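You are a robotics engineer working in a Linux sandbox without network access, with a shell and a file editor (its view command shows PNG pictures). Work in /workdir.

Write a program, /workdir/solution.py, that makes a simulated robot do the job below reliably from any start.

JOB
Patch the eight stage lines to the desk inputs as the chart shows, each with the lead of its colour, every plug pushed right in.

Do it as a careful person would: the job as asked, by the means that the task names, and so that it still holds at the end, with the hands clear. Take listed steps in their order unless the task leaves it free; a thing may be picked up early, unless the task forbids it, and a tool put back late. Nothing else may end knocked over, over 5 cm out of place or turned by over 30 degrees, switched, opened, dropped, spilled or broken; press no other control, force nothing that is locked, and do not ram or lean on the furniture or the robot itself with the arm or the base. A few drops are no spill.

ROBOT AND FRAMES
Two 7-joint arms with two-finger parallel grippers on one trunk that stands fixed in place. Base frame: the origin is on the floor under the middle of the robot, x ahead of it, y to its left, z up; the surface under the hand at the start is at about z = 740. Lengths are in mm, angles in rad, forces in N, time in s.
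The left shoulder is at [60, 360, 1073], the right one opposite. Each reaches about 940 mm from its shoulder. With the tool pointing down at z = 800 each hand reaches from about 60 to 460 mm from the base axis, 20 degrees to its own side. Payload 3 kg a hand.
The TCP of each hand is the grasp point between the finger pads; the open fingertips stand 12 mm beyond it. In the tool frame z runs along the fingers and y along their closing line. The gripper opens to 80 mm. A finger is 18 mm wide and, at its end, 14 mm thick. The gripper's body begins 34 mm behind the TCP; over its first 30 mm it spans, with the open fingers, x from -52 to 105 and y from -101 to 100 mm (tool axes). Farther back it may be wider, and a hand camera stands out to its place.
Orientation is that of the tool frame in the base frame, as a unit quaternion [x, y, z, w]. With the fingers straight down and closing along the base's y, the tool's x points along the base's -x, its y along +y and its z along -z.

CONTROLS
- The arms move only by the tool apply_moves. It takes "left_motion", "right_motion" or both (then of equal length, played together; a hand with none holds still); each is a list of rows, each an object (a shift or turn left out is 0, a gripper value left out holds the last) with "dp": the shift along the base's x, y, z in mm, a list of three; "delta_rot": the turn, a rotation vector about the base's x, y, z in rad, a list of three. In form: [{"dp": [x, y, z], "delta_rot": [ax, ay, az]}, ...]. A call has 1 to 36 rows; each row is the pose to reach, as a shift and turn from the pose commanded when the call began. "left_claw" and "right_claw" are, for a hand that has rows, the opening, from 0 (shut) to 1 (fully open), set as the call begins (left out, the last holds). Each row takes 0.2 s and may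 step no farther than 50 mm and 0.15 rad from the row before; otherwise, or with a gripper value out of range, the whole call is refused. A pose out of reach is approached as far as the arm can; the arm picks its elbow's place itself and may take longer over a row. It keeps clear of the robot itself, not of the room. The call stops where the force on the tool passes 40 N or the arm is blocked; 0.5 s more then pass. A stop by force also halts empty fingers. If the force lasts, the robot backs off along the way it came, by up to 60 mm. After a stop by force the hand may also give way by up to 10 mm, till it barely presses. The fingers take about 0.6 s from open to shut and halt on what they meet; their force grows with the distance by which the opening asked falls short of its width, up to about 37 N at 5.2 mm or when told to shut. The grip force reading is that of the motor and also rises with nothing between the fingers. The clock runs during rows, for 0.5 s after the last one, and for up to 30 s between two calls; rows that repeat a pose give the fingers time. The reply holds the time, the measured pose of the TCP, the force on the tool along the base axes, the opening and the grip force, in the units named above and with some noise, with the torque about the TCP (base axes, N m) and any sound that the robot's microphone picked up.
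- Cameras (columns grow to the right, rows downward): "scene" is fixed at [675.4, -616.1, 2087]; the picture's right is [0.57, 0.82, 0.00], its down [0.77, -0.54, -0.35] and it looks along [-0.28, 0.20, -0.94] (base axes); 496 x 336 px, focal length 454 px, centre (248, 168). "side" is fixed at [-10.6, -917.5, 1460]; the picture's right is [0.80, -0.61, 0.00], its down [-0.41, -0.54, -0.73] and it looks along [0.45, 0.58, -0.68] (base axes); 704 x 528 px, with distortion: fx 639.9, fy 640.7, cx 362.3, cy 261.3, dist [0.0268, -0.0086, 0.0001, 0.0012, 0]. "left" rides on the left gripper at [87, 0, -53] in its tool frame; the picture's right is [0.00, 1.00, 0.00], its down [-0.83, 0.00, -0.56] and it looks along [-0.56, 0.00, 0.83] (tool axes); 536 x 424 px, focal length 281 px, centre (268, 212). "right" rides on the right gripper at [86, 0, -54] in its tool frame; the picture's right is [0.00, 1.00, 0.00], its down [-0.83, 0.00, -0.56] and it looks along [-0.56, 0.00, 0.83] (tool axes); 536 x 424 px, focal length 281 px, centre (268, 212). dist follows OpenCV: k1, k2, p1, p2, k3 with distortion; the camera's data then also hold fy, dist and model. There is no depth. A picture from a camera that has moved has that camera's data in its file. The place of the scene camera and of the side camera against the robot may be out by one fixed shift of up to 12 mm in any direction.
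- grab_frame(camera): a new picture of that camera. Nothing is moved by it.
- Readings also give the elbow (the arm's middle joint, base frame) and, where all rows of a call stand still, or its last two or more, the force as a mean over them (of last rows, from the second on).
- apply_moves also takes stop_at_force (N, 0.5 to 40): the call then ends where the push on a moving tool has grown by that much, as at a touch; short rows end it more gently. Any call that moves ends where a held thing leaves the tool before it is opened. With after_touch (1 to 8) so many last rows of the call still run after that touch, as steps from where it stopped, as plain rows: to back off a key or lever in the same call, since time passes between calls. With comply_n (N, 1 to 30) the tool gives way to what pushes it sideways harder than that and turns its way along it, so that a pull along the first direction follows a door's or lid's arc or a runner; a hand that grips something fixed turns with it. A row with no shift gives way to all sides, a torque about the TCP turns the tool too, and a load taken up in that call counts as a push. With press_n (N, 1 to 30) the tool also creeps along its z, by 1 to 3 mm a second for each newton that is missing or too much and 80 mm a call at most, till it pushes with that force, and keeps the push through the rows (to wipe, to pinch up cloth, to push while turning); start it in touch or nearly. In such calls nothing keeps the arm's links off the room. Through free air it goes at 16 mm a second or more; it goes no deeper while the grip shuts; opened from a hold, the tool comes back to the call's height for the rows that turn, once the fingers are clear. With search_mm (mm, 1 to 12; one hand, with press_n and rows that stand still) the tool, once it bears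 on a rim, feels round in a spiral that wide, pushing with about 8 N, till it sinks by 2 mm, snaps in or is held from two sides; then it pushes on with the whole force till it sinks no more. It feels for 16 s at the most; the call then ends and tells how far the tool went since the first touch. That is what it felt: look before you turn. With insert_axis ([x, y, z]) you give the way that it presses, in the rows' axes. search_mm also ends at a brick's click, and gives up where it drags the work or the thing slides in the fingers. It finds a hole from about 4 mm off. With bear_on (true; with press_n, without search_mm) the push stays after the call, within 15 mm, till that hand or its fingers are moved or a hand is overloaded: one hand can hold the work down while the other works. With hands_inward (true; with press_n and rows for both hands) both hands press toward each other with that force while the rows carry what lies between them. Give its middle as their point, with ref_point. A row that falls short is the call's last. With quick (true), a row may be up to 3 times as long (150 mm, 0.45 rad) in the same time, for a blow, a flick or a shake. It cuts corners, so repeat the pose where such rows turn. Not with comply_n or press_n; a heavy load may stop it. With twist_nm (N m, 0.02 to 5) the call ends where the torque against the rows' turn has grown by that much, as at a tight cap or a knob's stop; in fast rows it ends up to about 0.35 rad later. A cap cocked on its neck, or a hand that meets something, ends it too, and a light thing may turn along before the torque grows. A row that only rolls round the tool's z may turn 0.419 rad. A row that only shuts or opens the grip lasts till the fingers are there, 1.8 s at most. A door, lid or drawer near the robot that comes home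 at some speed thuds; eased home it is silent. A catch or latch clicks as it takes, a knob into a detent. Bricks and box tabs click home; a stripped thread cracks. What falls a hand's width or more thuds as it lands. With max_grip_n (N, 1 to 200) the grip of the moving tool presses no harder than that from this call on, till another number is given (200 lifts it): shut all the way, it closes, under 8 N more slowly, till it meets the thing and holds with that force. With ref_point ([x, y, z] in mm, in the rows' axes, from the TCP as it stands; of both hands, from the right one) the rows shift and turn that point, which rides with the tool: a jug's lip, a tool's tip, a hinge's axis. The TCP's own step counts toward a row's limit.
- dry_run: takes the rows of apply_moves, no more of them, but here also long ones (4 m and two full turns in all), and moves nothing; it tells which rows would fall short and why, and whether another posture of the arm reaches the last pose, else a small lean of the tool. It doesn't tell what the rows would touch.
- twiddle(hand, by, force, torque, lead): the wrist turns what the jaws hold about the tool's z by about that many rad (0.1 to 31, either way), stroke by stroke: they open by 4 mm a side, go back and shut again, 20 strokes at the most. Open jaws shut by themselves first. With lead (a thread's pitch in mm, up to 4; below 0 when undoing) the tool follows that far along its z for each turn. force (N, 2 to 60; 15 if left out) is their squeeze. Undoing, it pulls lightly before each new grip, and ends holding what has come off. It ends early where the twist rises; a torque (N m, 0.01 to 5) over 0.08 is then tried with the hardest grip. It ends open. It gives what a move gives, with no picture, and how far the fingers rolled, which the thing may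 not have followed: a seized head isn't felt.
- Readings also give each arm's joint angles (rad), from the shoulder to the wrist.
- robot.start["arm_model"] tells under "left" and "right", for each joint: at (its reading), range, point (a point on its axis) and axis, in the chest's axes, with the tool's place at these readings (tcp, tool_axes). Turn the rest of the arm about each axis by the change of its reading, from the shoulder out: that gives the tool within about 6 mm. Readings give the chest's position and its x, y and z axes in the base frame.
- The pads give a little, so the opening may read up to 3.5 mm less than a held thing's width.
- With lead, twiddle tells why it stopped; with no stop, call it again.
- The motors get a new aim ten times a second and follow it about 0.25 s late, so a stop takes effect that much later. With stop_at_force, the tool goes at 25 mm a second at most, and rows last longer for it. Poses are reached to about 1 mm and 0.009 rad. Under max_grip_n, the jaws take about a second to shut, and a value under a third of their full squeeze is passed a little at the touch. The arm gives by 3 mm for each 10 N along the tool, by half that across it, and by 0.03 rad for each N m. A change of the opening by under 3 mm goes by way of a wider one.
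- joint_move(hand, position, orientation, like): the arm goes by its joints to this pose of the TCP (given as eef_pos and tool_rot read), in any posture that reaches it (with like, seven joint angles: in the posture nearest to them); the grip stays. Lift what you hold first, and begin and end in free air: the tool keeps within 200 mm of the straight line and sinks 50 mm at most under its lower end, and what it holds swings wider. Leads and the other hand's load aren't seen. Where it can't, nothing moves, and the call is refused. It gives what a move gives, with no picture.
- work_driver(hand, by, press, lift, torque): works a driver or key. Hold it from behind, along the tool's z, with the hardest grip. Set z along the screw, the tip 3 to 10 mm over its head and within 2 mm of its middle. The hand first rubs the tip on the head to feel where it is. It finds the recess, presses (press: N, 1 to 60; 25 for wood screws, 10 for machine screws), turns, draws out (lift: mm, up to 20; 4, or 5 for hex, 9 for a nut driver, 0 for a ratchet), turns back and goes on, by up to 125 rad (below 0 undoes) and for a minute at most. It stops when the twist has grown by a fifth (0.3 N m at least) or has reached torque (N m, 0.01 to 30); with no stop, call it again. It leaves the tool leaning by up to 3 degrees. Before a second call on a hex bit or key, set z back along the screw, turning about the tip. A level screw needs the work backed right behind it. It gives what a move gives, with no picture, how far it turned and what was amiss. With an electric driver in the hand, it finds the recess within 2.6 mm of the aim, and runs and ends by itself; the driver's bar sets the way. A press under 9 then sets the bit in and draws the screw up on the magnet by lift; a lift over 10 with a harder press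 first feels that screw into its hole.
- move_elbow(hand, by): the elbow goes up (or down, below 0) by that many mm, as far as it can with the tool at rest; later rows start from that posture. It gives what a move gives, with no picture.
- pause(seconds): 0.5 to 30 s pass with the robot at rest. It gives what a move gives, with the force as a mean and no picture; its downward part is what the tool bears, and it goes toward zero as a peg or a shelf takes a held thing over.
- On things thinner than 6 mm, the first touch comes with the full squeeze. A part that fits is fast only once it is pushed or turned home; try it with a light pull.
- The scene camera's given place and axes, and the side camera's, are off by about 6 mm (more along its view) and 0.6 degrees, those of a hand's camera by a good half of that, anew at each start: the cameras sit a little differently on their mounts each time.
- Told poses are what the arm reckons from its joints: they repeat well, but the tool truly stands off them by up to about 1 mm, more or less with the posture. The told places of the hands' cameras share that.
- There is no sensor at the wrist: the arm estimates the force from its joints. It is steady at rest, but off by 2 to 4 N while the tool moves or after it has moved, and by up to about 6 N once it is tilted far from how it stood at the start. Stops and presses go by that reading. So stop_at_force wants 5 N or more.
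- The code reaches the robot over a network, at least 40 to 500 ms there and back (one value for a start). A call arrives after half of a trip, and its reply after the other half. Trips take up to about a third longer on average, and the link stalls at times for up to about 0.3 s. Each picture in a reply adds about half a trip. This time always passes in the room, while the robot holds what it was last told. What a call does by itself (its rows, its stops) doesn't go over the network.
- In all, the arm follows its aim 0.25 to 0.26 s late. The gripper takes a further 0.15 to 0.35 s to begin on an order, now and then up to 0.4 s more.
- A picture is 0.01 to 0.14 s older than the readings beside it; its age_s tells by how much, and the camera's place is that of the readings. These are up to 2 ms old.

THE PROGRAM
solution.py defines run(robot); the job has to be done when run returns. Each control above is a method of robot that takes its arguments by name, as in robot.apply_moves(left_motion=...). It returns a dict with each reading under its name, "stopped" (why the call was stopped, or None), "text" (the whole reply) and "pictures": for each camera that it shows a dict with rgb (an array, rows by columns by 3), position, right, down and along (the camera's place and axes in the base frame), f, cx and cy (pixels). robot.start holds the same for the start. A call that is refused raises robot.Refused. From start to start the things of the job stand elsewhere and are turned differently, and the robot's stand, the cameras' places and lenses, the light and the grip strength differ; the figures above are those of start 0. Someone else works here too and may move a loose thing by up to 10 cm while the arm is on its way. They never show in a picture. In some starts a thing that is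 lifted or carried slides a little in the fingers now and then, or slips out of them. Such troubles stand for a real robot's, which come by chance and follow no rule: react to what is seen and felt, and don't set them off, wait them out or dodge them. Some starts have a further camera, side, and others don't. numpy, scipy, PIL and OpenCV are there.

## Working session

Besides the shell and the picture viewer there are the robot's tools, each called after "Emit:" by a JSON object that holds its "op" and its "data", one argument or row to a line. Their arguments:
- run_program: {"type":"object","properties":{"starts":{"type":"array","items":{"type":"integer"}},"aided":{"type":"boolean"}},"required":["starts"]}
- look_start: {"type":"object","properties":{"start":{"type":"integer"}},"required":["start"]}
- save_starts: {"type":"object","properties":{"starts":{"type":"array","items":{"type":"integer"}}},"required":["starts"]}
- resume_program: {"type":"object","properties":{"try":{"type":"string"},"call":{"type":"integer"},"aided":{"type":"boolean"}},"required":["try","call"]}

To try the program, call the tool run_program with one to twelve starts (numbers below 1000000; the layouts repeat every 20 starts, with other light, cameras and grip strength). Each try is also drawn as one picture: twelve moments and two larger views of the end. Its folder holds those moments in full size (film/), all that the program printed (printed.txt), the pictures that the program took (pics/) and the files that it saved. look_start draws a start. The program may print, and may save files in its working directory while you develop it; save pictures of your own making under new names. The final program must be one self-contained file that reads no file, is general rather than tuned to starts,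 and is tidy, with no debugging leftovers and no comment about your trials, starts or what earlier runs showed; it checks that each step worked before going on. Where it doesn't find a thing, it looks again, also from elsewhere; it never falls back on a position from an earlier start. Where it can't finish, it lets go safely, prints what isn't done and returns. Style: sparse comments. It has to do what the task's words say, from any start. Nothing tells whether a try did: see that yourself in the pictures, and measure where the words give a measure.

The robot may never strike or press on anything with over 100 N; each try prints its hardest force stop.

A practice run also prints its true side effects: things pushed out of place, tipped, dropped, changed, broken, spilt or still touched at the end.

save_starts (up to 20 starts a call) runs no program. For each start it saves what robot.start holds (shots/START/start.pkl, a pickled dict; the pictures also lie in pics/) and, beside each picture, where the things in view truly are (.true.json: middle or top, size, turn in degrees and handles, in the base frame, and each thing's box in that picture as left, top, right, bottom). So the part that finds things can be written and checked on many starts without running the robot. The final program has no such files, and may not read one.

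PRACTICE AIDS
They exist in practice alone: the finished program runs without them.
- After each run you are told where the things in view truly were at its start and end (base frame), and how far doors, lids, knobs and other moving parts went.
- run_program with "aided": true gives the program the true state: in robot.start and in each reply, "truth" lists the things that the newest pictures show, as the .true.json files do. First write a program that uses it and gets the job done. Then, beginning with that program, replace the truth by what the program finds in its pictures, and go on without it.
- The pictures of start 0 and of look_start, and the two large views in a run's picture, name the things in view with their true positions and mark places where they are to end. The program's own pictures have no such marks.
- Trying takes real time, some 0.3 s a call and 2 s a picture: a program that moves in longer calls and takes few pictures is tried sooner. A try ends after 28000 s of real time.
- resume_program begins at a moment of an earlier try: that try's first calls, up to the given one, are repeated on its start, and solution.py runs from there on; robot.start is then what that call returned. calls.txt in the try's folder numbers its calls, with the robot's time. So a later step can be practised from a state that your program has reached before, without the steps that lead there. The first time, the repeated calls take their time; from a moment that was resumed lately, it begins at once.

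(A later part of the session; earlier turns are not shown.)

View /workdir/tmp/m_scene0.png

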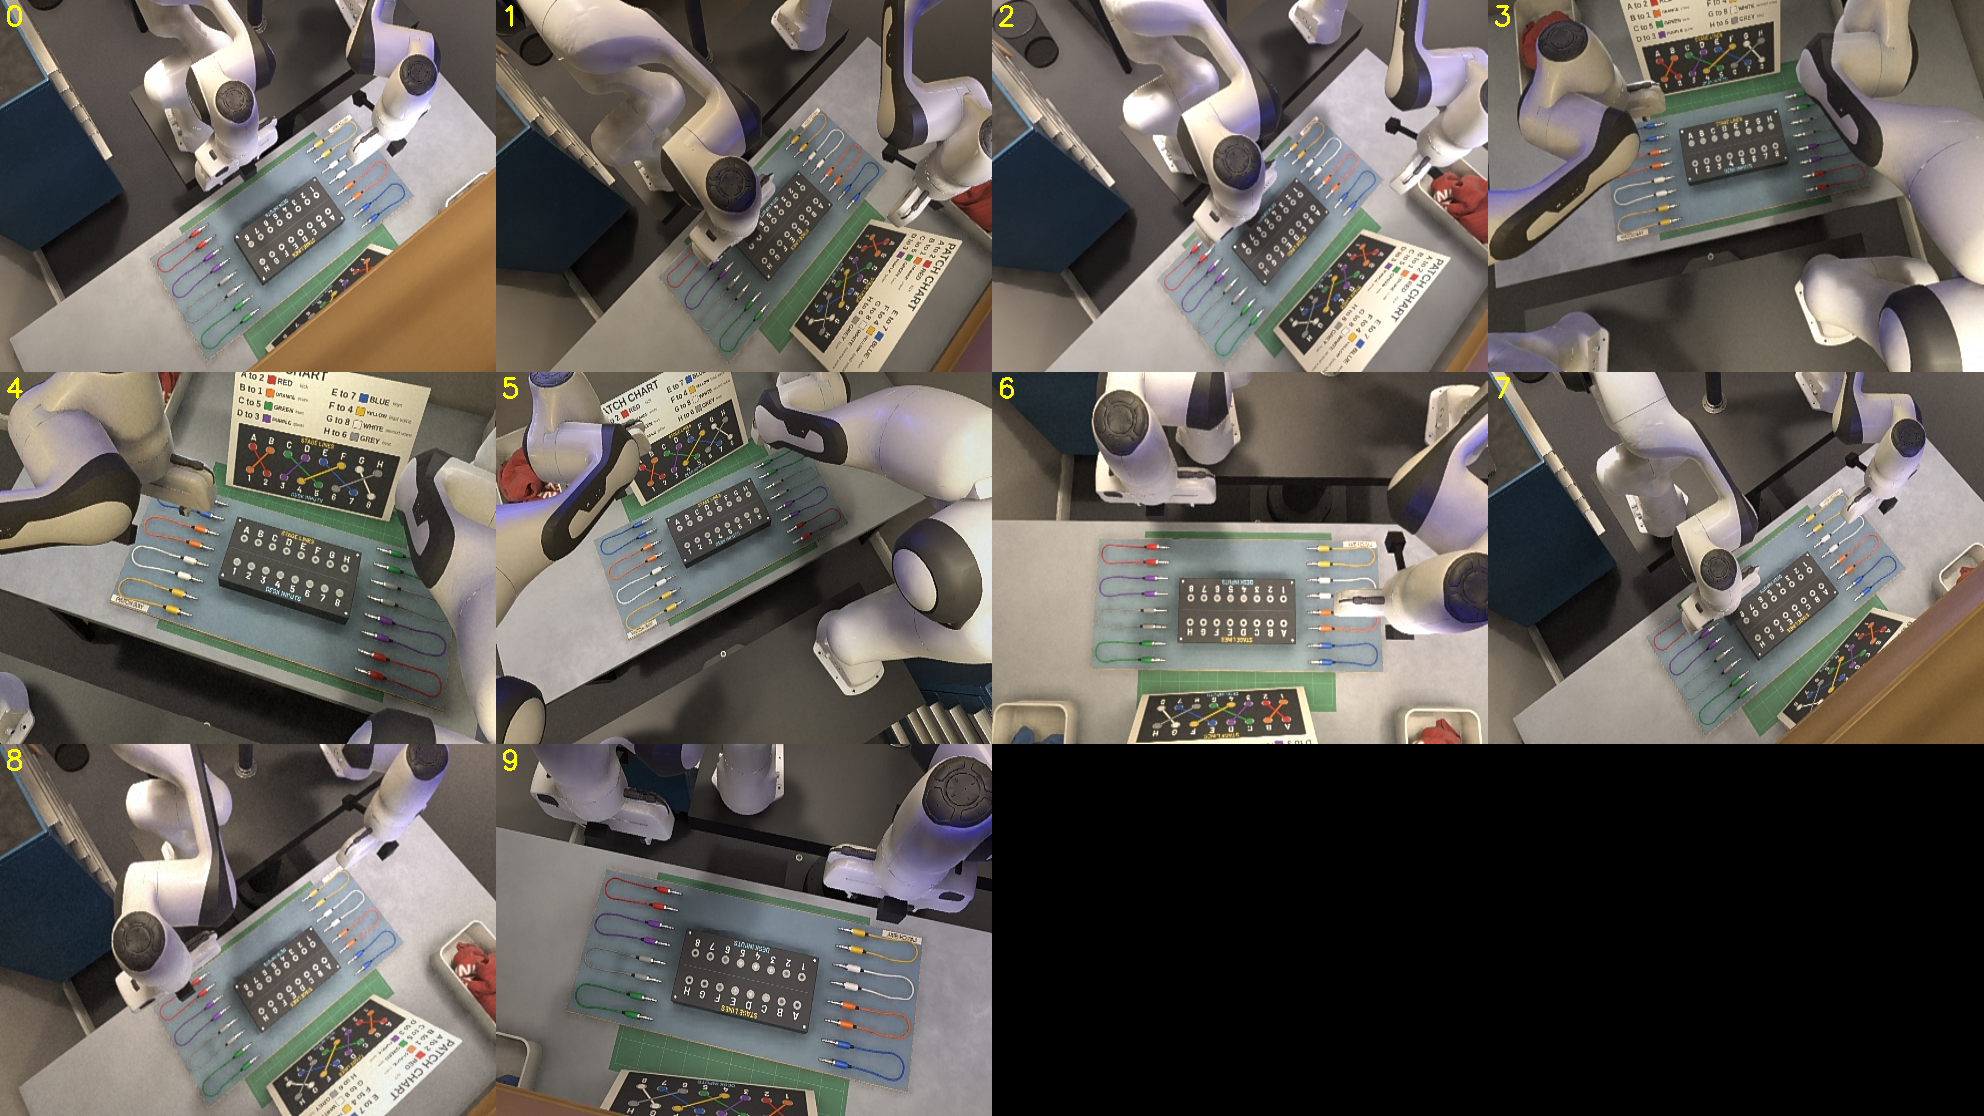

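View /workdir/tmp/m_right0.png

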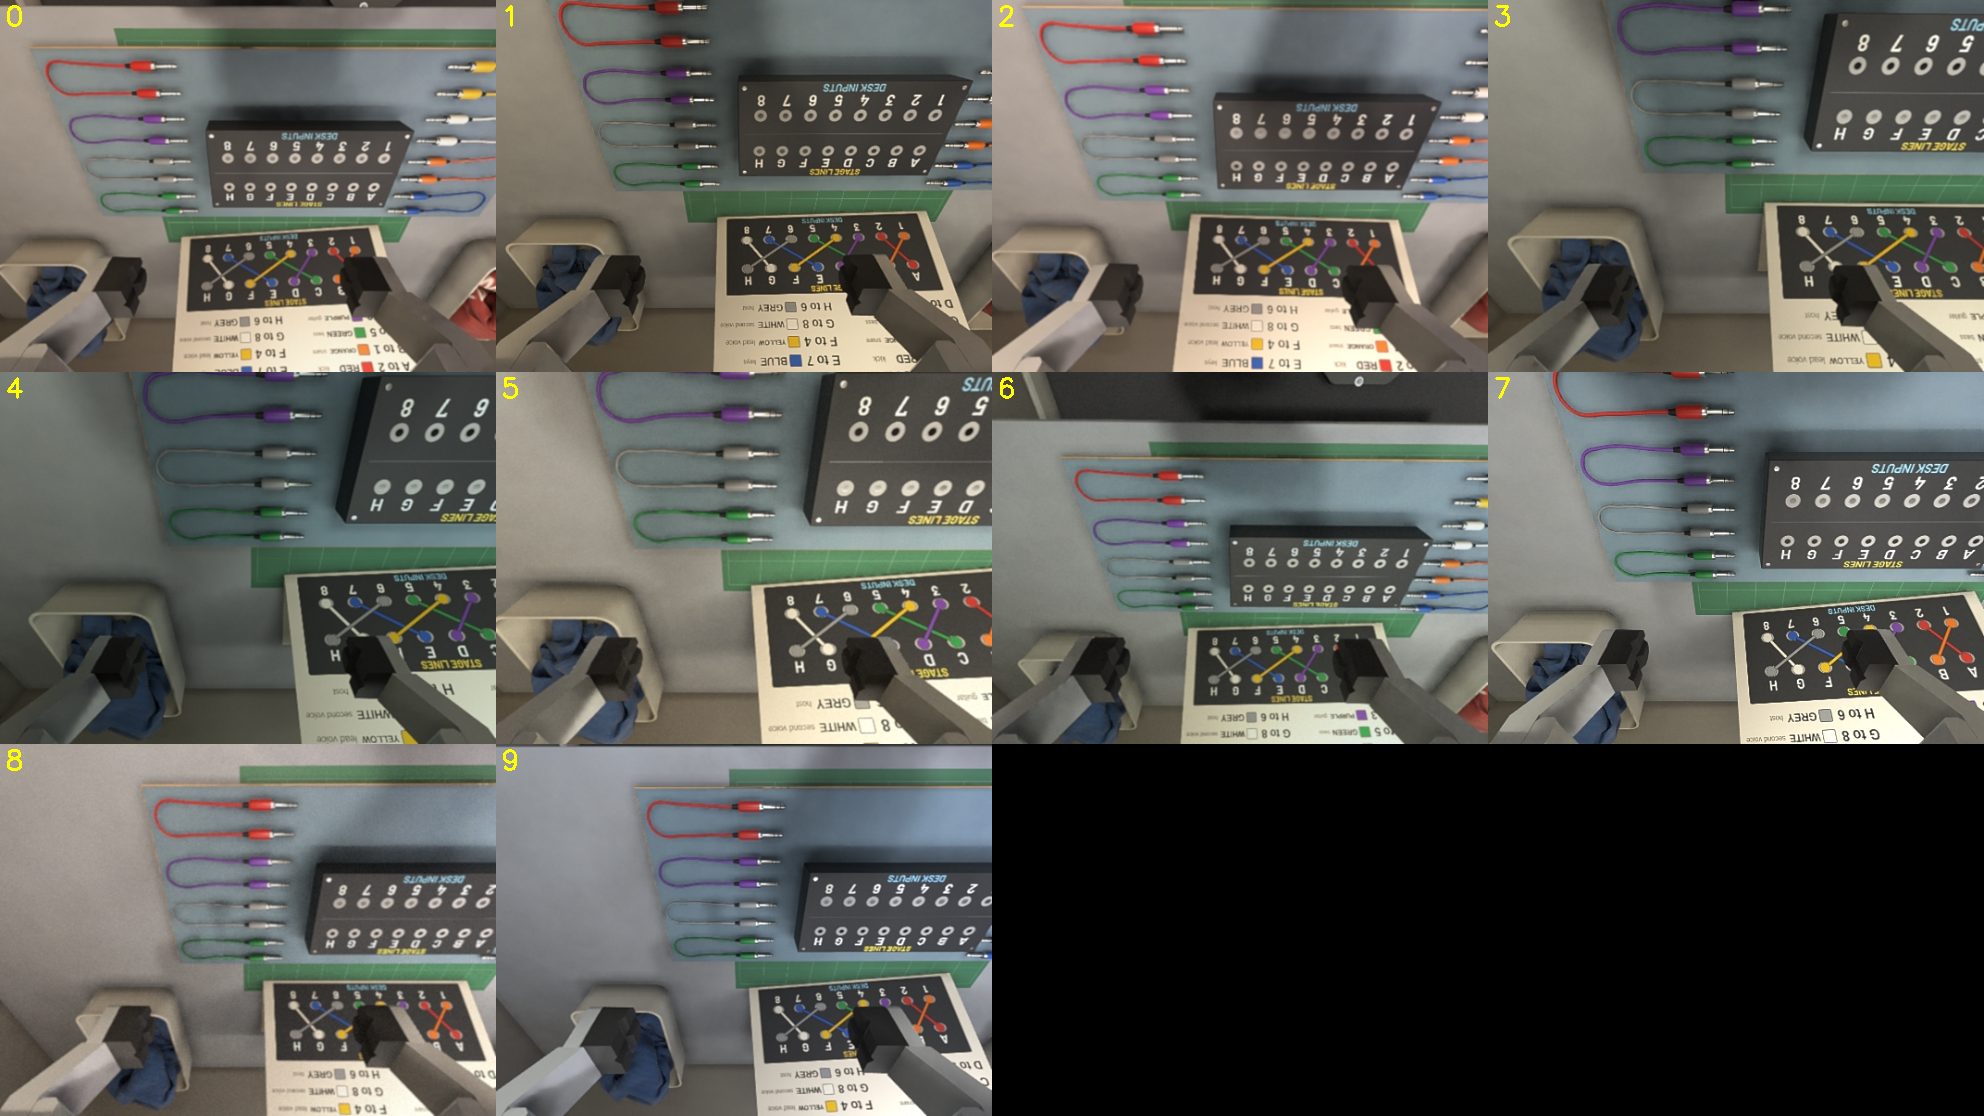

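```bash
cd /workdir; python3 - <<'E'
import json
for i in range(20):
    t=json.load(open(f'shots/{i}/pics/000_scene.true.json'))['things']
    print(i,' '.join(f"{x['name'].split()[0][:3]}{[int(v) for v in x['centre']]}" for x in t if 'plug' in x['name']).replace(', ',','))
    o=set(x['name'] for x in t if 'plug' not in x['name'] and 'lead' not in x['name'])
    if o: print(o)
E
```

```text
0 red[306,-534,756] red[344,-534,756] ora[462,-92,756] ora[500,-92,756] gre[540,-534,756] gre[578,-534,756] pur[384,-534,756] pur[422,-534,756] blu[540,-92,756] blu[578,-92,756]
1 red[304,-441,756] red[342,-441,756] ora[460,1,756] ora[498,1,756] gre[538,-441,756] gre[576,-441,756] pur[382,-441,756] pur[420,-441,756] blu[538,1,756] blu[576,1,756]
2 red[304,-541,756] red[342,-541,756] ora[460,-99,756] ora[498,-99,756] gre[538,-541,756] gre[576,-541,756] pur[382,-541,756] pur[420,-541,756] blu[538,-99,756] blu[576,-99,756]
3 red[304,-391,756] red[342,-391,756] ora[460,51,756] ora[498,51,756] gre[538,-391,756] gre[576,-391,756] pur[382,-391,756] pur[420,-391,756] blu[538,51,756] blu[576,51,756]
4 red[354,-391,756] red[392,-391,756] ora[510,51,756] ora[548,51,756] gre[588,-391,756] gre[626,-391,756] pur[432,-391,756] pur[470,-391,756] blu[588,51,756] blu[626,51,756]
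5 red[354,-391,756] red[392,-391,756] ora[510,51,756] ora[548,51,756] gre[588,-391,756] gre[626,-391,756] pur[432,-391,756] pur[470,-391,756] blu[588,51,756] blu[626,51,756]
6 red[354,-491,756] red[392,-491,756] ora[510,-49,756] ora[548,-49,756] gre[588,-491,756] gre[626,-491,756] pur[432,-491,756] pur[470,-491,756] blu[588,-49,756] blu[626,-49,756]
7 red[354,-441,756] red[392,-441,756] ora[510,1,756] ora[548,1,756] gre[588,-441,756] gre[626,-441,756] pur[432,-441,756] pur[470,-441,756] blu[588,1,756] blu[626,1,756]
8 red[354,-541,756] red[392,-541,756] ora[510,-99,756] ora[548,-99,756] gre[588,-541,756] gre[626,-541,756] pur[432,-541,756] pur[470,-541,756] blu[588,-99,756] blu[626,-99,756]
9 red[354,-491,756] red[392,-491,756] ora[510,-49,756] ora[548,-49,756] gre[588,-491,756] gre[626,-491,756] pur[432,-491,756] pur[470,-491,756] blu[588,-49,756] blu[626,-49,756]
10 red[304,-441,756] red[342,-441,756] ora[460,1,756] ora[498,1,756] gre[538,-441,756] gre[576,-441,756] pur[382,-441,756] pur[420,-441,756] blu[538,1,756] blu[576,1,756]
11 red[302,-444,756] red[341,-444,756] ora[459,-3,756] ora[497,-3,756] gre[536,-445,756] gre[574,-445,756] pur[381,-444,756] pur[418,-444,756] blu[537,-3,756] blu[575,-3,756]
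12 red[304,-391,756] red[342,-391,756] ora[460,51,756] ora[498,51,756] gre[538,-391,756] gre[576,-391,756] pur[382,-391,756] pur[420,-391,756] blu[538,51,756] blu[576,51,756]
13 red[406,-493,756] red[444,-493,756] ora[562,-51,756] ora[600,-51,756] gre[640,-493,756] gre[678,-493,756] pur[484,-493,756] pur[522,-493,756] blu[640,-51,756] blu[678,-51,756]
14 red[304,-391,756] red[342,-391,756] ora[460,51,756] ora[498,51,756] gre[538,-391,756] gre[576,-391,756] pur[382,-391,756] pur[420,-391,756] blu[538,51,756] blu[576,51,756]
15 red[304,-441,756] red[342,-441,756] ora[460,1,756] ora[498,1,756] gre[538,-441,756] gre[576,-441,756] pur[382,-441,756] pur[420,-441,756] blu[538,1,756] blu[576,1,756]
16 red[355,-588,756] red[393,-588,756] ora[512,-146,756] ora[550,-146,756] gre[589,-588,756] gre[627,-588,756] pur[433,-588,756] pur[471,-588,756] blu[590,-146,756] blu[628,-146,756]
17 red[402,-471,756] red[440,-471,756] ora[561,-29,756] ora[599,-30,756] gre[636,-472,756] gre[674,-472,756] pur[480,-471,756] pur[518,-471,756] blu[639,-30,756] blu[677,-30,756]
18 red[354,-391,756] red[392,-391,756] ora[510,51,756] ora[548,51,756] gre[588,-391,756] gre[626,-391,756] pur[432,-391,756] pur[470,-391,756] blu[588,51,756] blu[626,51,756]
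19 red[304,-441,756] red[342,-441,756] ora[460,1,756] ora[498,1,756] gre[538,-441,756] gre[576,-441,756] pur[382,-441,756] pur[420,-441,756] blu[538,1,756] blu[576,1,756]
```

View /workdir/tmp/m_side1.png

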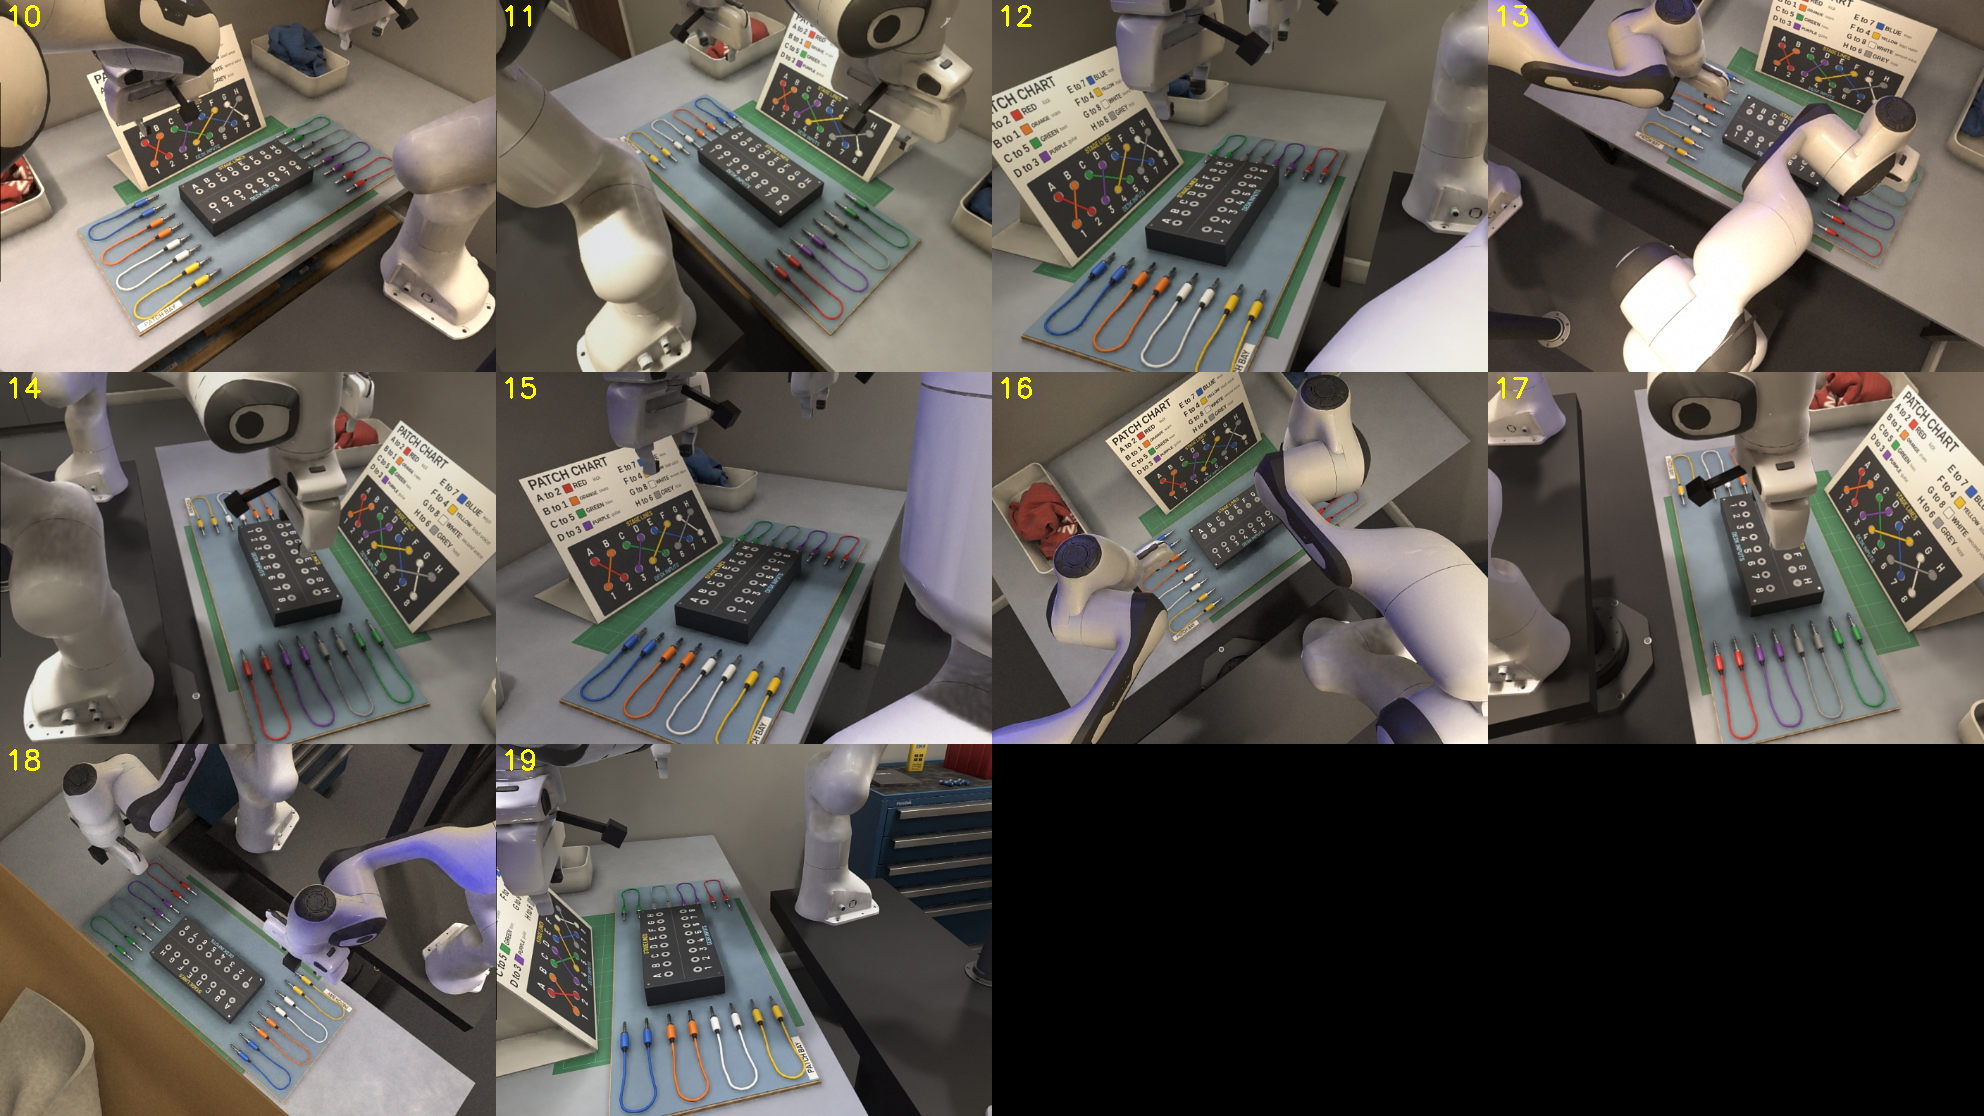

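```bash
cd /workdir; cat > base.py <<'E'
import numpy as np, cv2, time, pickle
from scipy.spatial.transform import Rotation as Rot
def unit(v):
    v=np.asarray(v,float); return v/np.linalg.norm(v)
def frame(z,x):
    z=unit(z); x=np.asarray(x,float); x=unit(x-z*(x@z)); return np.column_stack([x,np.cross(z,x),z])
class Arm:
    def __init__(s,robot,name):
        s.r=robot; s.n=name; s.p=np.array(robot.start[name+'_eef_pos'],float); s.R=Rot.from_quat(robot.start[name+'_tool_rot']).as_matrix(); s.last=robot.start
    def sync(s,o):
        s.last=o; s.p=np.array(o[s.n+'_eef_pos'],float); s.R=Rot.from_quat(o[s.n+'_tool_rot']).as_matrix()
    def go(s,p=None,R=None,claw=None,step=45,astep=.14,hold=0,via=(),**kw):
        p=s.p if p is None else np.array(p,float); R=s.R if R is None else R
        rows=[]; p0,R0=s.p,s.R
        for p1,R1 in list(via)+[(p,R)]:
            p1=np.array(p1,float)
            rv=Rot.from_matrix(R1@R0.T).as_rotvec()
            n=int(max(1,np.ceil(np.linalg.norm(p1-p0)/step),np.ceil(np.linalg.norm(rv)/astep)))
            for i in range(1,n+1):
                Ri=Rot.from_rotvec(rv*i/n).as_matrix()@R0
                rows.append({'dp':list(map(float,p0+(p1-p0)*i/n-s.p)),'delta_rot':list(map(float,Rot.from_matrix(Ri@s.R.T).as_rotvec()))})
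            p0,R0=p1,R1
        rows+=[rows[-1]]*hold
        a={s.n+'_motion':rows}
        if claw is not None: a[s.n+'_claw']=claw
        t=time.time(); o=s.r.apply_moves(**a,**kw); s.last=o
        s.p,s.R=p,R
        e=np.array(o[s.n+'_eef_pos'])-p; er=Rot.from_matrix(Rot.from_quat(o[s.n+'_tool_rot']).as_matrix()@R.T).as_rotvec()
        print(f"{s.n} t={o['time']:.1f} real={time.time()-t:.1f} rows={len(rows)} p={np.round(p,1)} err={np.round(e,1)} {np.round(er,3)} F={o[s.n+'_force']} w={o[s.n+'_gripper_width']} g={o[s.n+'_grasp_force']} stop={o['stopped']} pics={list(o.get('pictures',{}))}")
        if o['stopped'] or kw.get('press_n'): print(o['text']); s.sync(o)
        return o
def snap(robot,cam,name):
    t=time.time(); o=robot.grab_frame(camera=cam); p=o['pictures'][cam]
    cv2.imwrite(name+'.png',p['rgb'][:,:,::-1]); pickle.dump({k:v for k,v in o.items()},open(name+'.pkl','wb'))
    print('snap',name,round(time.time()-t,1)); return p
DOWN=frame([0,0,-1],[-1,0,0])
def rot(v): return Rot.from_rotvec(v).as_matrix()
E
cat > e1.py <<'E'
def run(robot):
    import os; print(os.getcwd(), os.listdir('.'))
    R=Arm(robot,'right'); L=Arm(robot,'left')
    o=R.go([440,-313,930],DOWN); print(o['text'])
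    snap(robot,'right','a1')
    R.go([500,-313,850],DOWN); snap(robot,'right','a2')
    R.go([520,-313,900],rot([0,.5,0])@DOWN); snap(robot,'right','a3')
    R.go([400,-534,830],DOWN,via=[([400,-534,900],DOWN)]); snap(robot,'right','a4')
    R.go([344,-534,790],DOWN); snap(robot,'right','a5')
    R.go([400,-330,950],DOWN,via=[([344,-534,900],DOWN)],claw=.2)
    L.go([400,-90,990],frame([0,-1,-.3],[0,0,1])); snap(robot,'left','a6')
    R.go([400,-330,950],rot([0,0,np.pi/2])@DOWN); snap(robot,'left','a7'); snap(robot,'side','a8')
E
cat base.py e1.py > solution.py
```

```text
(no output)
```

Emit:
{"op": "run_program", "data": {
  "starts": [0],
  "aided": true
}}

```text
start 0: the program ran to its end; ended at 21 s after 16 calls; force stops 0; side effects: none; picture: runs/002_start0/film.png
truly, at the start (base frame, mm): red patch lead middle [325.0, -631.0, 752.0]; red plug middle [306.0, -534.0, 756.0], turned 0.0 degrees; red plug middle [344.0, -534.0, 756.0], turned -180.0 degrees; orange patch lead middle [481.0, 4.0, 752.0]; orange plug middle [462.0, -92.0, 756.0], turned -179.0 degrees; orange plug middle [500.0, -92.0, 756.0], turned -1.0 degrees; green patch lead middle [560.0, -631.0, 752.0]; green plug middle [540.0, -534.0, 756.0], turned -2.0 degrees; green plug middle [578.0, -534.0, 756.0], turned -1.0 degrees; purple patch lead middle [404.0, -631.0, 752.0]; purple plug middle [384.0, -534.0, 756.0], turned -180.0 degrees; purple plug middle [422.0, -534.0, 756.0], turned 0.0 degrees; blue patch lead middle [559.0, 4.0, 752.0]; blue plug middle [540.0, -92.0, 756.0], turned 0.0 degrees; blue plug middle [578.0, -92.0, 756.0], turned -180.0 degrees; yellow patch lead middle [325.0, 5.0, 752.0]
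truly, at the end (base frame, mm): red patch lead middle [325.0, -631.0, 752.0]; red plug middle [306.0, -534.0, 756.0], turned 0.0 degrees; red plug middle [344.0, -534.0, 756.0], turned -180.0 degrees; orange patch lead middle [481.0, 4.0, 752.0]; orange plug middle [462.0, -92.0, 756.0], turned -179.0 degrees; orange plug middle [500.0, -92.0, 756.0], turned -1.0 degrees; green patch lead middle [560.0, -631.0, 752.0]; green plug middle [540.0, -534.0, 756.0], turned -2.0 degrees; green plug middle [578.0, -534.0, 756.0], turned -1.0 degrees; purple patch lead middle [404.0, -631.0, 752.0]; purple plug middle [384.0, -534.0, 756.0], turned -180.0 degrees; purple plug middle [422.0, -534.0, 756.0], turned 0.0 degrees; blue patch lead middle [559.0, 4.0, 752.0]; blue plug middle [540.0, -92.0, 756.0], turned 0.0 degrees; blue plug middle [578.0, -92.0, 756.0], turned -180.0 degrees; yellow patch lead middle [325.0, 5.0, 752.0]
/workdir/runs/002_start0 ['.link', 'solution.py', 'printed.txt', 'pics']
right t=1.9 real=1.4 rows=5 p=[ 440. -313.  930.] err=[ 0.  -0.3 -0.3] [0.    0.002 0.002] F=[-1.8, 0.1, 1.1] w=80.1 g=0.2 stop=None pics=[]
time: 1.9
left_eef_pos: [477.6, -87.4, 1071.2]
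left_tool_rot: [-0.001, 1.0, 0.001, -0.001]
left_force: [0.1, -1.7, -1.0]
left_torque: [0.1, 0.01, -0.02]
left_gripper_width: 80.1
left_grasp_force: 0.1
left_joint angles: [0.827, 0.192, -0.007, 1.817, 0.002, 1.133, 0.822]
left_elbow: [156.1, 256.0, 1366.9]
right_eef_pos: [440.0, -313.3, 929.7]
right_tool_rot: [-0.001, 1.0, 0.0, -0.001]
right_force: [-1.8, 0.1, 1.1]
right_torque: [0.08, -0.23, -0.21]
right_gripper_width: 80.1
right_grasp_force: 0.2
right_joint angles: [0.066, -0.246, 0.059, 2.761, 0.024, 0.63, 0.103]
right_elbow: [63.0, -355.0, 1400.0]
right joints allow a turn about the tool's z of: [2.094, -4.538]
chest position: [0.1, 0.0, 1073.2]
chest axes: [[1.0, 0.0002, -0.0002], [-0.0002, 1.0, 0.0], [0.0002, 0.0, 1.0]]
snap a1 1.3
right t=3.7 real=1.0 rows=3 p=[ 500. -313.  850.] err=[ 0.2 -0.5  0.4] [0.    0.004 0.002] F=[-0.3, 1.4, -0.7] w=80.1 g=0.1 stop=None pics=[]
snap a2 1.0
right t=6.0 real=1.5 rows=4 p=[ 520. -313.  900.] err=[-0.5  0.2 -0.8] [0.001 0.001 0.004] F=[-0.7, -0.8, 0.2] w=80.1 g=0.1 stop=None pics=[]
snap a3 1.2
right t=8.8 real=2.0 rows=8 p=[ 400. -534.  830.] err=[-0.8 -0.4  0.8] [-0.002  0.004  0.004] F=[-0.3, 1.2, 0.5] w=80.1 g=0.1 stop=None pics=[]
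snap a4 1.1
right t=10.4 real=1.2 rows=2 p=[ 344. -534.  790.] err=[-0.2 -0.1  0.5] [-0.002  0.002  0.002] F=[-0.6, 0.3, -0.1] w=80.1 g=0.0 stop=None pics=[]
snap a5 1.1
right t=13.2 real=2.7 rows=8 p=[ 400. -330.  950.] err=[-0.9 -0.3 -0.4] [-0.002  0.     0.   ] F=[-0.7, 0.9, -1.0] w=15.6 g=0.0 stop=None pics=[]
left t=16.8 real=3.7 rows=14 p=[400. -90. 990.] err=[ 0.4 -0.1 -0.2] [-0.005 -0.002  0.005] F=[0.0, -0.6, -1.4] w=80.1 g=0.0 stop=None pics=[]
snap a6 1.1
right t=20.4 real=3.1 rows=12 p=[ 400. -330.  950.] err=[ 0.  -0.2  0. ] [-0.001  0.004  0.006] F=[-2.2, -0.3, 0.9] w=15.6 g=0.0 stop=None pics=[]
snap a7 1.5
snap a8 1.5
```

```bash
cd /workdir; cat > m.py <<'E'
import sys,cv2,numpy as np
# m.py out cols scale files...
out,cols,sc=sys.argv[1],int(sys.argv[2]),float(sys.argv[3])
ims=[]
for f in sys.argv[4:]:
    im=cv2.imread(f); im=cv2.resize(im,(int(536*sc),int(424*sc)),interpolation=cv2.INTER_CUBIC if sc>1 else cv2.INTER_AREA)
    cv2.putText(im,f.split('/')[-1][:-4],(4,16),0,0.5,(0,255,255),1); ims.append(im)
while len(ims)%cols: ims.append(np.zeros_like(ims[0]))
cv2.imwrite(out,np.vstack([np.hstack(ims[i:i+cols]) for i in range(0,len(ims),cols)]))
E
ls runs/002_start0 runs/002_start0/pics; cat runs/002_start0/calls.txt | head -5; python3 m.py tmp/o.png 3 1.2 runs/002_start0/a[1-7].png runs/002_start0/a8.png
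```

```text
runs/002_start0:
a1.pkl
a1.png
a2.pkl
a2.png
a3.pkl
a3.png
a4.pkl
a4.png
a5.pkl
a5.png
a6.pkl
a6.png
a7.pkl
a7.png
a8.pkl
a8.png
calls.txt
film
film.png
pics
printed.txt
solution.py

runs/002_start0/pics:
000_left.json
000_left.png
000_right.json
000_right.png
000_scene.json
000_scene.png
000_side.json
000_side.png
002_right.json
002_right.png
004_right.json
004_right.png
007_right.json
007_right.png
009_right.json
009_right.png
011_right.json
011_right.png
015_left.json
015_left.png
018_left.json
018_left.png
019_side.json
019_side.png
1 1.9 s apply_moves
2 2.1 s grab_frame
3 3.7 s apply_moves
4 4.0 s grab_frame
5 6.0 s apply_moves
```

View /workdir/tmp/o.png

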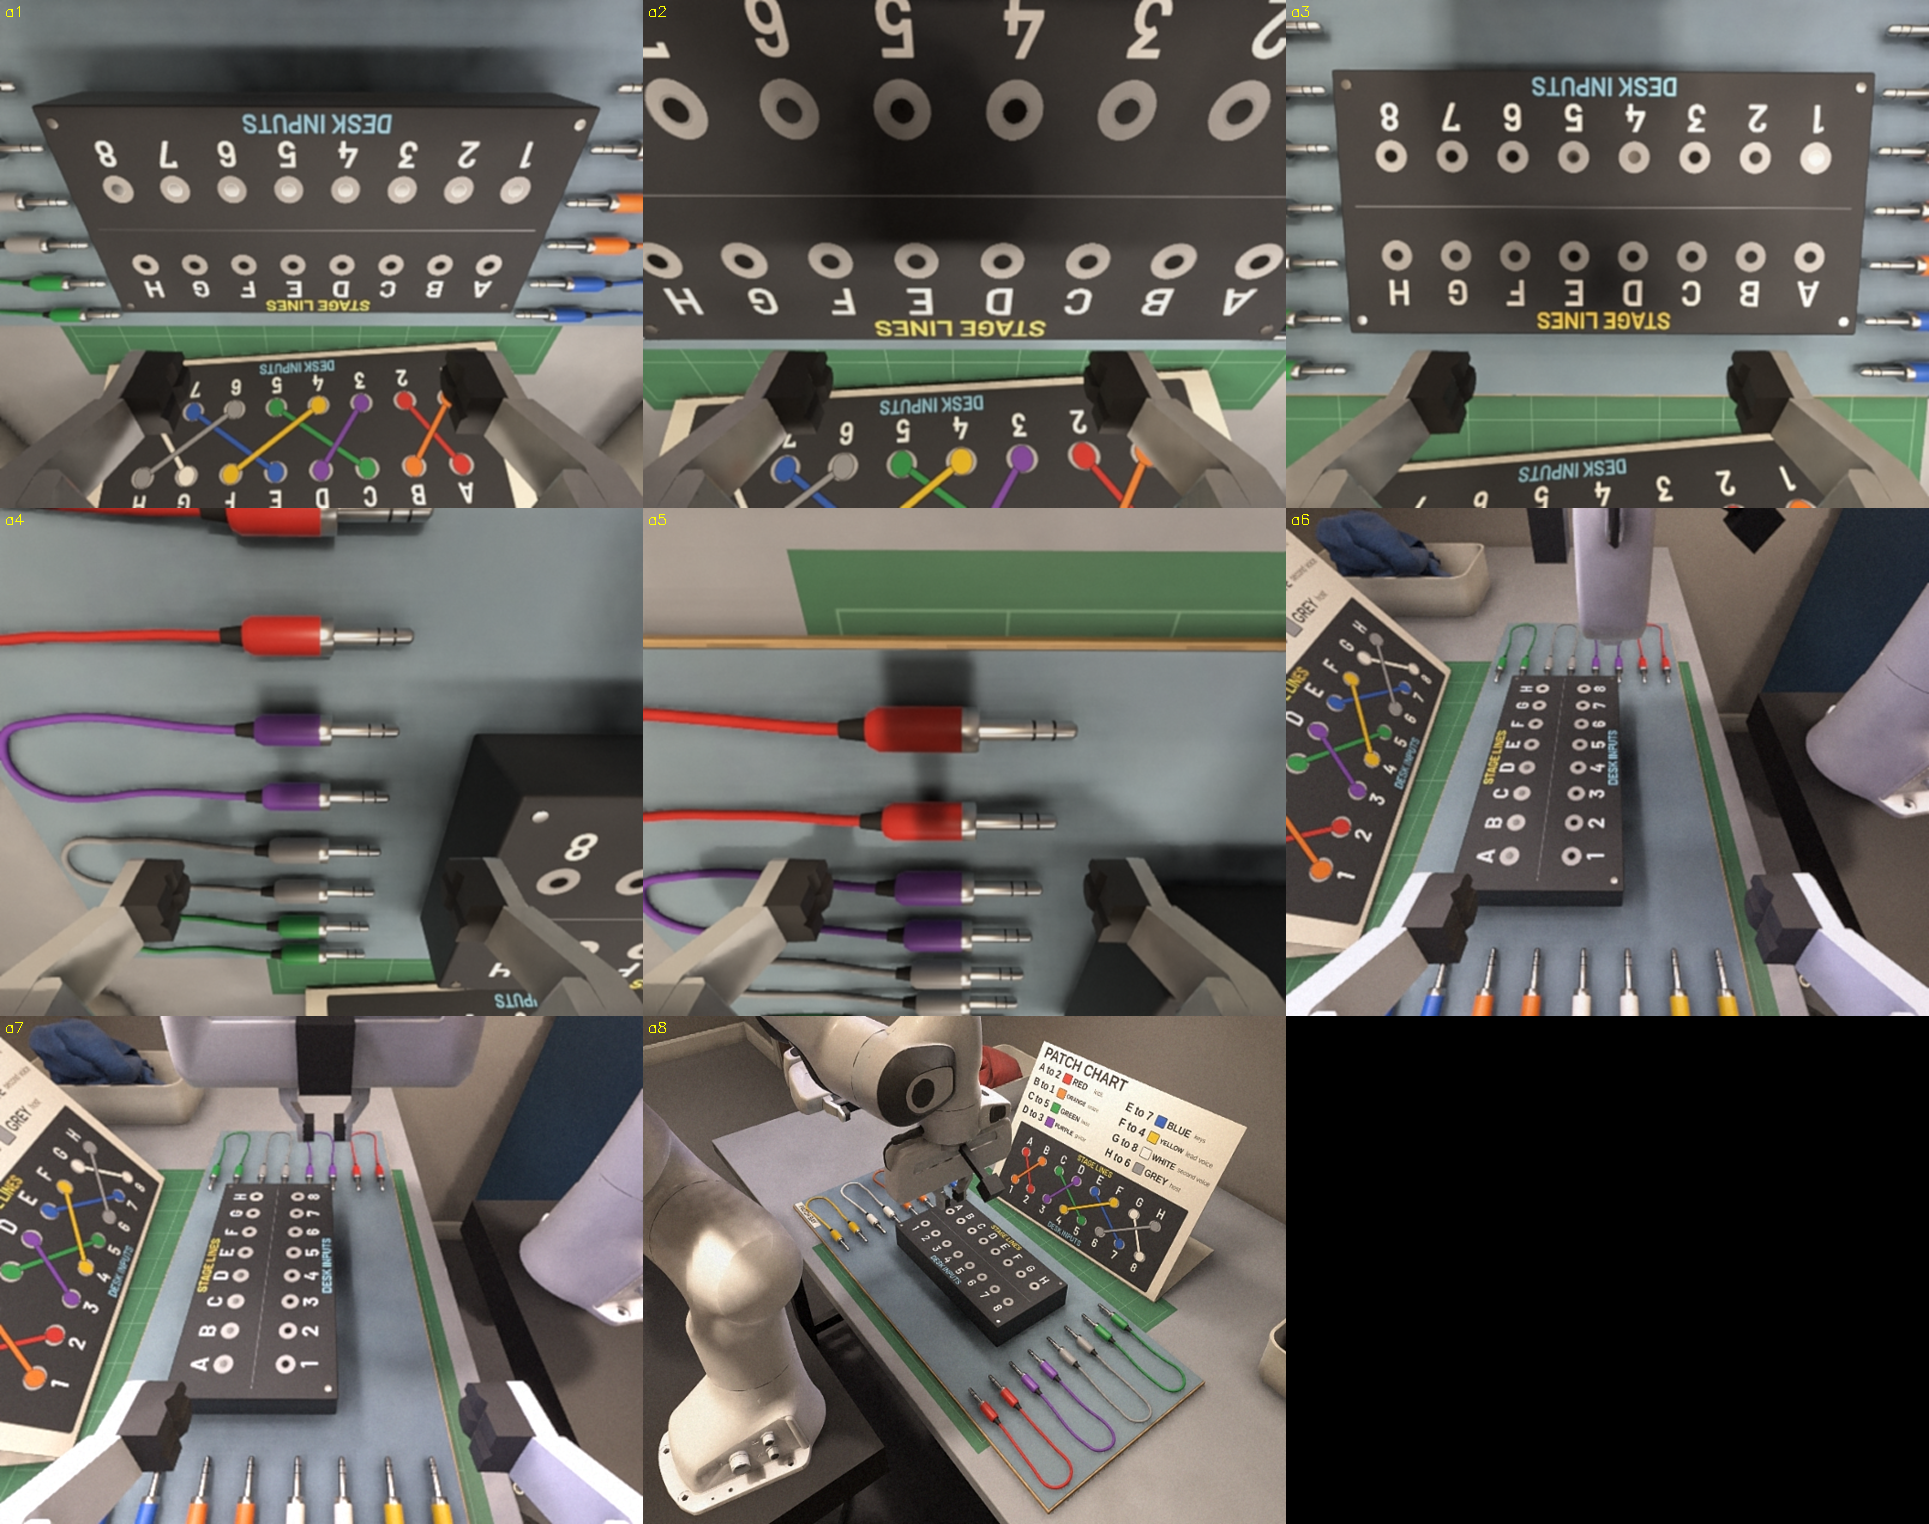

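```bash
cd /workdir; cat > geo.py <<'E'
import pickle,numpy as np,cv2
def LP(f):
    o=pickle.load(open(f,'rb')); return list(o['pictures'].values())[0],o
def ray(p,u,v):
    d=p['along']+p['right']*(u-p['cx'])/p['f']+p['down']*(v-p['cy'])/p['f']; return d/np.linalg.norm(d)
def onz(p,u,v,z):
    d=ray(p,u,v); return p['position']+d*(z-p['position'][2])/d[2]
def tri(obs):
    A=np.zeros((3,3));b=np.zeros(3)
    for p,u,v in obs:
        d=ray(p,u,v);M=np.eye(3)-np.outer(d,d);A+=M;b+=M@p['position']
    return np.linalg.solve(A,b)
def proj(p,X):
    d=np.asarray(X,float)-p['position']; z=d@p['along']
    return np.stack([p['cx']+p['f']*(d@p['right'])/z,p['cy']+p['f']*(d@p['down'])/z],-1)
def ortho(p,x0,x1,y0,y1,z,s):
    xs=np.arange(x1,x0,-1/s); ys=np.arange(y1,y0,-1/s)
    X,Y=np.meshgrid(xs,ys,indexing='ij'); uv=proj(p,np.stack([X,Y,np.full_like(X,z)],-1)).astype(np.float32)-0.5
    return cv2.remap(p['rgb'],uv[...,0],uv[...,1],cv2.INTER_CUBIC)
E
python3 - <<'E'
from geo import *
d='runs/002_start0/'
P={k:LP(d+k+'.pkl')[0] for k in ['a1','a2','a3','a4','a5','a6','a7']}
s=1.2
def c(k,u,v):
    i=int(k[1])-1; return (P[k],(u-(i%3)*643)/s,(v-(i//3)*508)/s)
print('5',tri([c('a1',289,189),c('a2',902,110),c('a3',1573,157)]))
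print('4',tri([c('a1',345,190),c('a2',1015,110),c('a3',1634,157)]))
print('8',tri([c('a1',118,189),c('a3',1391,156),c('a4',558,882)]))
print('H',tri([c('a1',145,265),c('a2',660,261),c('a3',1397,256)]))
print('A',tri([c('a1',489,265),c('a2',1260,262),c('a3',1810,257)]))
for u,v in [(1333,70),(1875,73),(1855,333),(1351,333)]: print(onz(*c('a3',u,v),789))
im=ortho(P['a5'],290,360,-590,-490,756,10)
for y in range(0,1000,50): cv2.line(im,(y,0),(y,20),(255,255,0),1); cv2.putText(im,str(-490-y//10),(y-15,35),0,.35,(255,255,0))
cv2.imwrite('tmp/o.png',im[:,:,::-1])
print(LP(d+'a3.pkl')[1]['truth'])
E
```

```text
5 [ 433.57734476 -332.93106147  795.47607287]
4 [ 433.50854855 -299.1819231   796.73700973]
8 [ 433.32824434 -435.23874156  795.20152622]
H [ 489.77506997 -434.87920568  795.17597594]
A [ 488.97937462 -197.9763119   796.26797441]
[ 384.57407439 -469.28466965  789.        ]
[ 384.98072412 -163.23078908  789.        ]
[ 535.88320515 -163.38086401  789.        ]
[ 537.11825573 -469.56797296  789.        ]
[{'name': 'red patch lead', 'centre': [325.0, -631.0, 752.0], 'corners': [[306.0, -568.0, 756.0], [306.0, -679.0, 751.0], [342.0, -677.0, 751.0], [344.0, -568.0, 756.0]], 'top_z': 756.0}, {'name': 'red plug', 'centre': [306.0, -534.0, 756.0], 'size': [14.0, 14.0, 72.0], 'yaw': 0.0, 'tilt': 90, 'foot_top_z': [749.0, 763.0]}, {'name': 'red plug', 'centre': [344.0, -534.0, 756.0], 'size': [14.0, 14.0, 72.0], 'yaw': -180.0, 'tilt': 90, 'foot_top_z': [749.0, 763.0]}, {'name': 'orange patch lead', 'centre': [481.0, 4.0, 752.0], 'corners': [[463.0, 52.0, 751.0], [462.0, -58.0, 756.0], [500.0, -58.0, 756.0], [493.0, 52.0, 751.0]], 'top_z': 756.0}, {'name': 'orange plug', 'centre': [462.0, -92.0, 756.0], 'size': [14.0, 14.0, 72.0], 'yaw': -179.0, 'tilt': 90, 'foot_top_z': [749.0,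 763.0]}, {'name': 'orange plug', 'centre': [500.0, -92.0, 756.0], 'size': [14.0, 14.0, 72.0], 'yaw': -1.0, 'tilt': 90, 'foot_top_z': [749.0, 763.0]}, {'name': 'green patch lead', 'centre': [560.0, -631.0, 752.0], 'corners': [[540.0, -568.0, 756.0], [546.0, -680.0, 751.0], [576.0, -678.0, 751.0], [578.0, -568.0, 756.0]], 'top_z': 756.0}, {'name': 'green plug', 'centre': [540.0, -534.0, 756.0], 'size': [14.0, 14.0, 72.0], 'yaw': -2.0, 'tilt': 90, 'foot_top_z': [749.0, 763.0]}, {'name': 'green plug', 'centre': [578.0, -534.0, 756.0], 'size': [14.0, 14.0, 72.0], 'yaw': -1.0, 'tilt': 90, 'foot_top_z': [749.0, 763.0]}, {'name': 'purple patch lead', 'centre': [404.0, -631.0, 752.0], 'corners': [[384.0, -568.0, 756.0], [390.0, -679.0, 751.0], [422.0, -679.0, 751.0], [422.0, -568.0, 756.0]], 'top_z': 756.0}, {'name': 'purple plug', 'centre': [384.0, -534.0, 756.0], 'size': [14.0, 14.0, 72.0], 'yaw': -180.0, 'tilt': 90, 'foot_top_z': [749.0, 763.0]}, {'name': 'purple plug', 'centre': [422.0, -534.0, 756.0], 'size': [14.0, 14.0, 72.0], 'yaw': 0.0, 'tilt': 90, 'foot_top_z': [749.0, 763.0]}, {'name': 'blue patch lead', 'centre': [559.0, 4.0, 752.0], 'corners': [[544.0, 50.0, 751.0], [540.0, -58.0, 756.0], [578.0, -58.0, 756.0], [579.0, 47.0, 751.0]], 'top_z': 756.0}, {'name': 'blue plug', 'centre': [540.0, -92.0, 756.0], 'size': [14.0, 14.0, 72.0], 'yaw': 0.0, 'tilt': 90, 'foot_top_z': [749.0, 763.0]}, {'name': 'blue plug', 'centre': [578.0, -92.0, 756.0], 'size': [14.0, 14.0, 72.0], 'yaw': -180.0, 'tilt': 90, 'foot_top_z': [749.0, 763.0]}, {'name': 'yellow patch lead', 'centre': [325.0, 5.0, 752.0], 'corners': [[307.0, 52.0, 751.0], [306.0, -58.0, 756.0], [344.0, -58.0, 756.0], [337.0, 52.0, 751.0]], 'top_z': 756.0}]
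```

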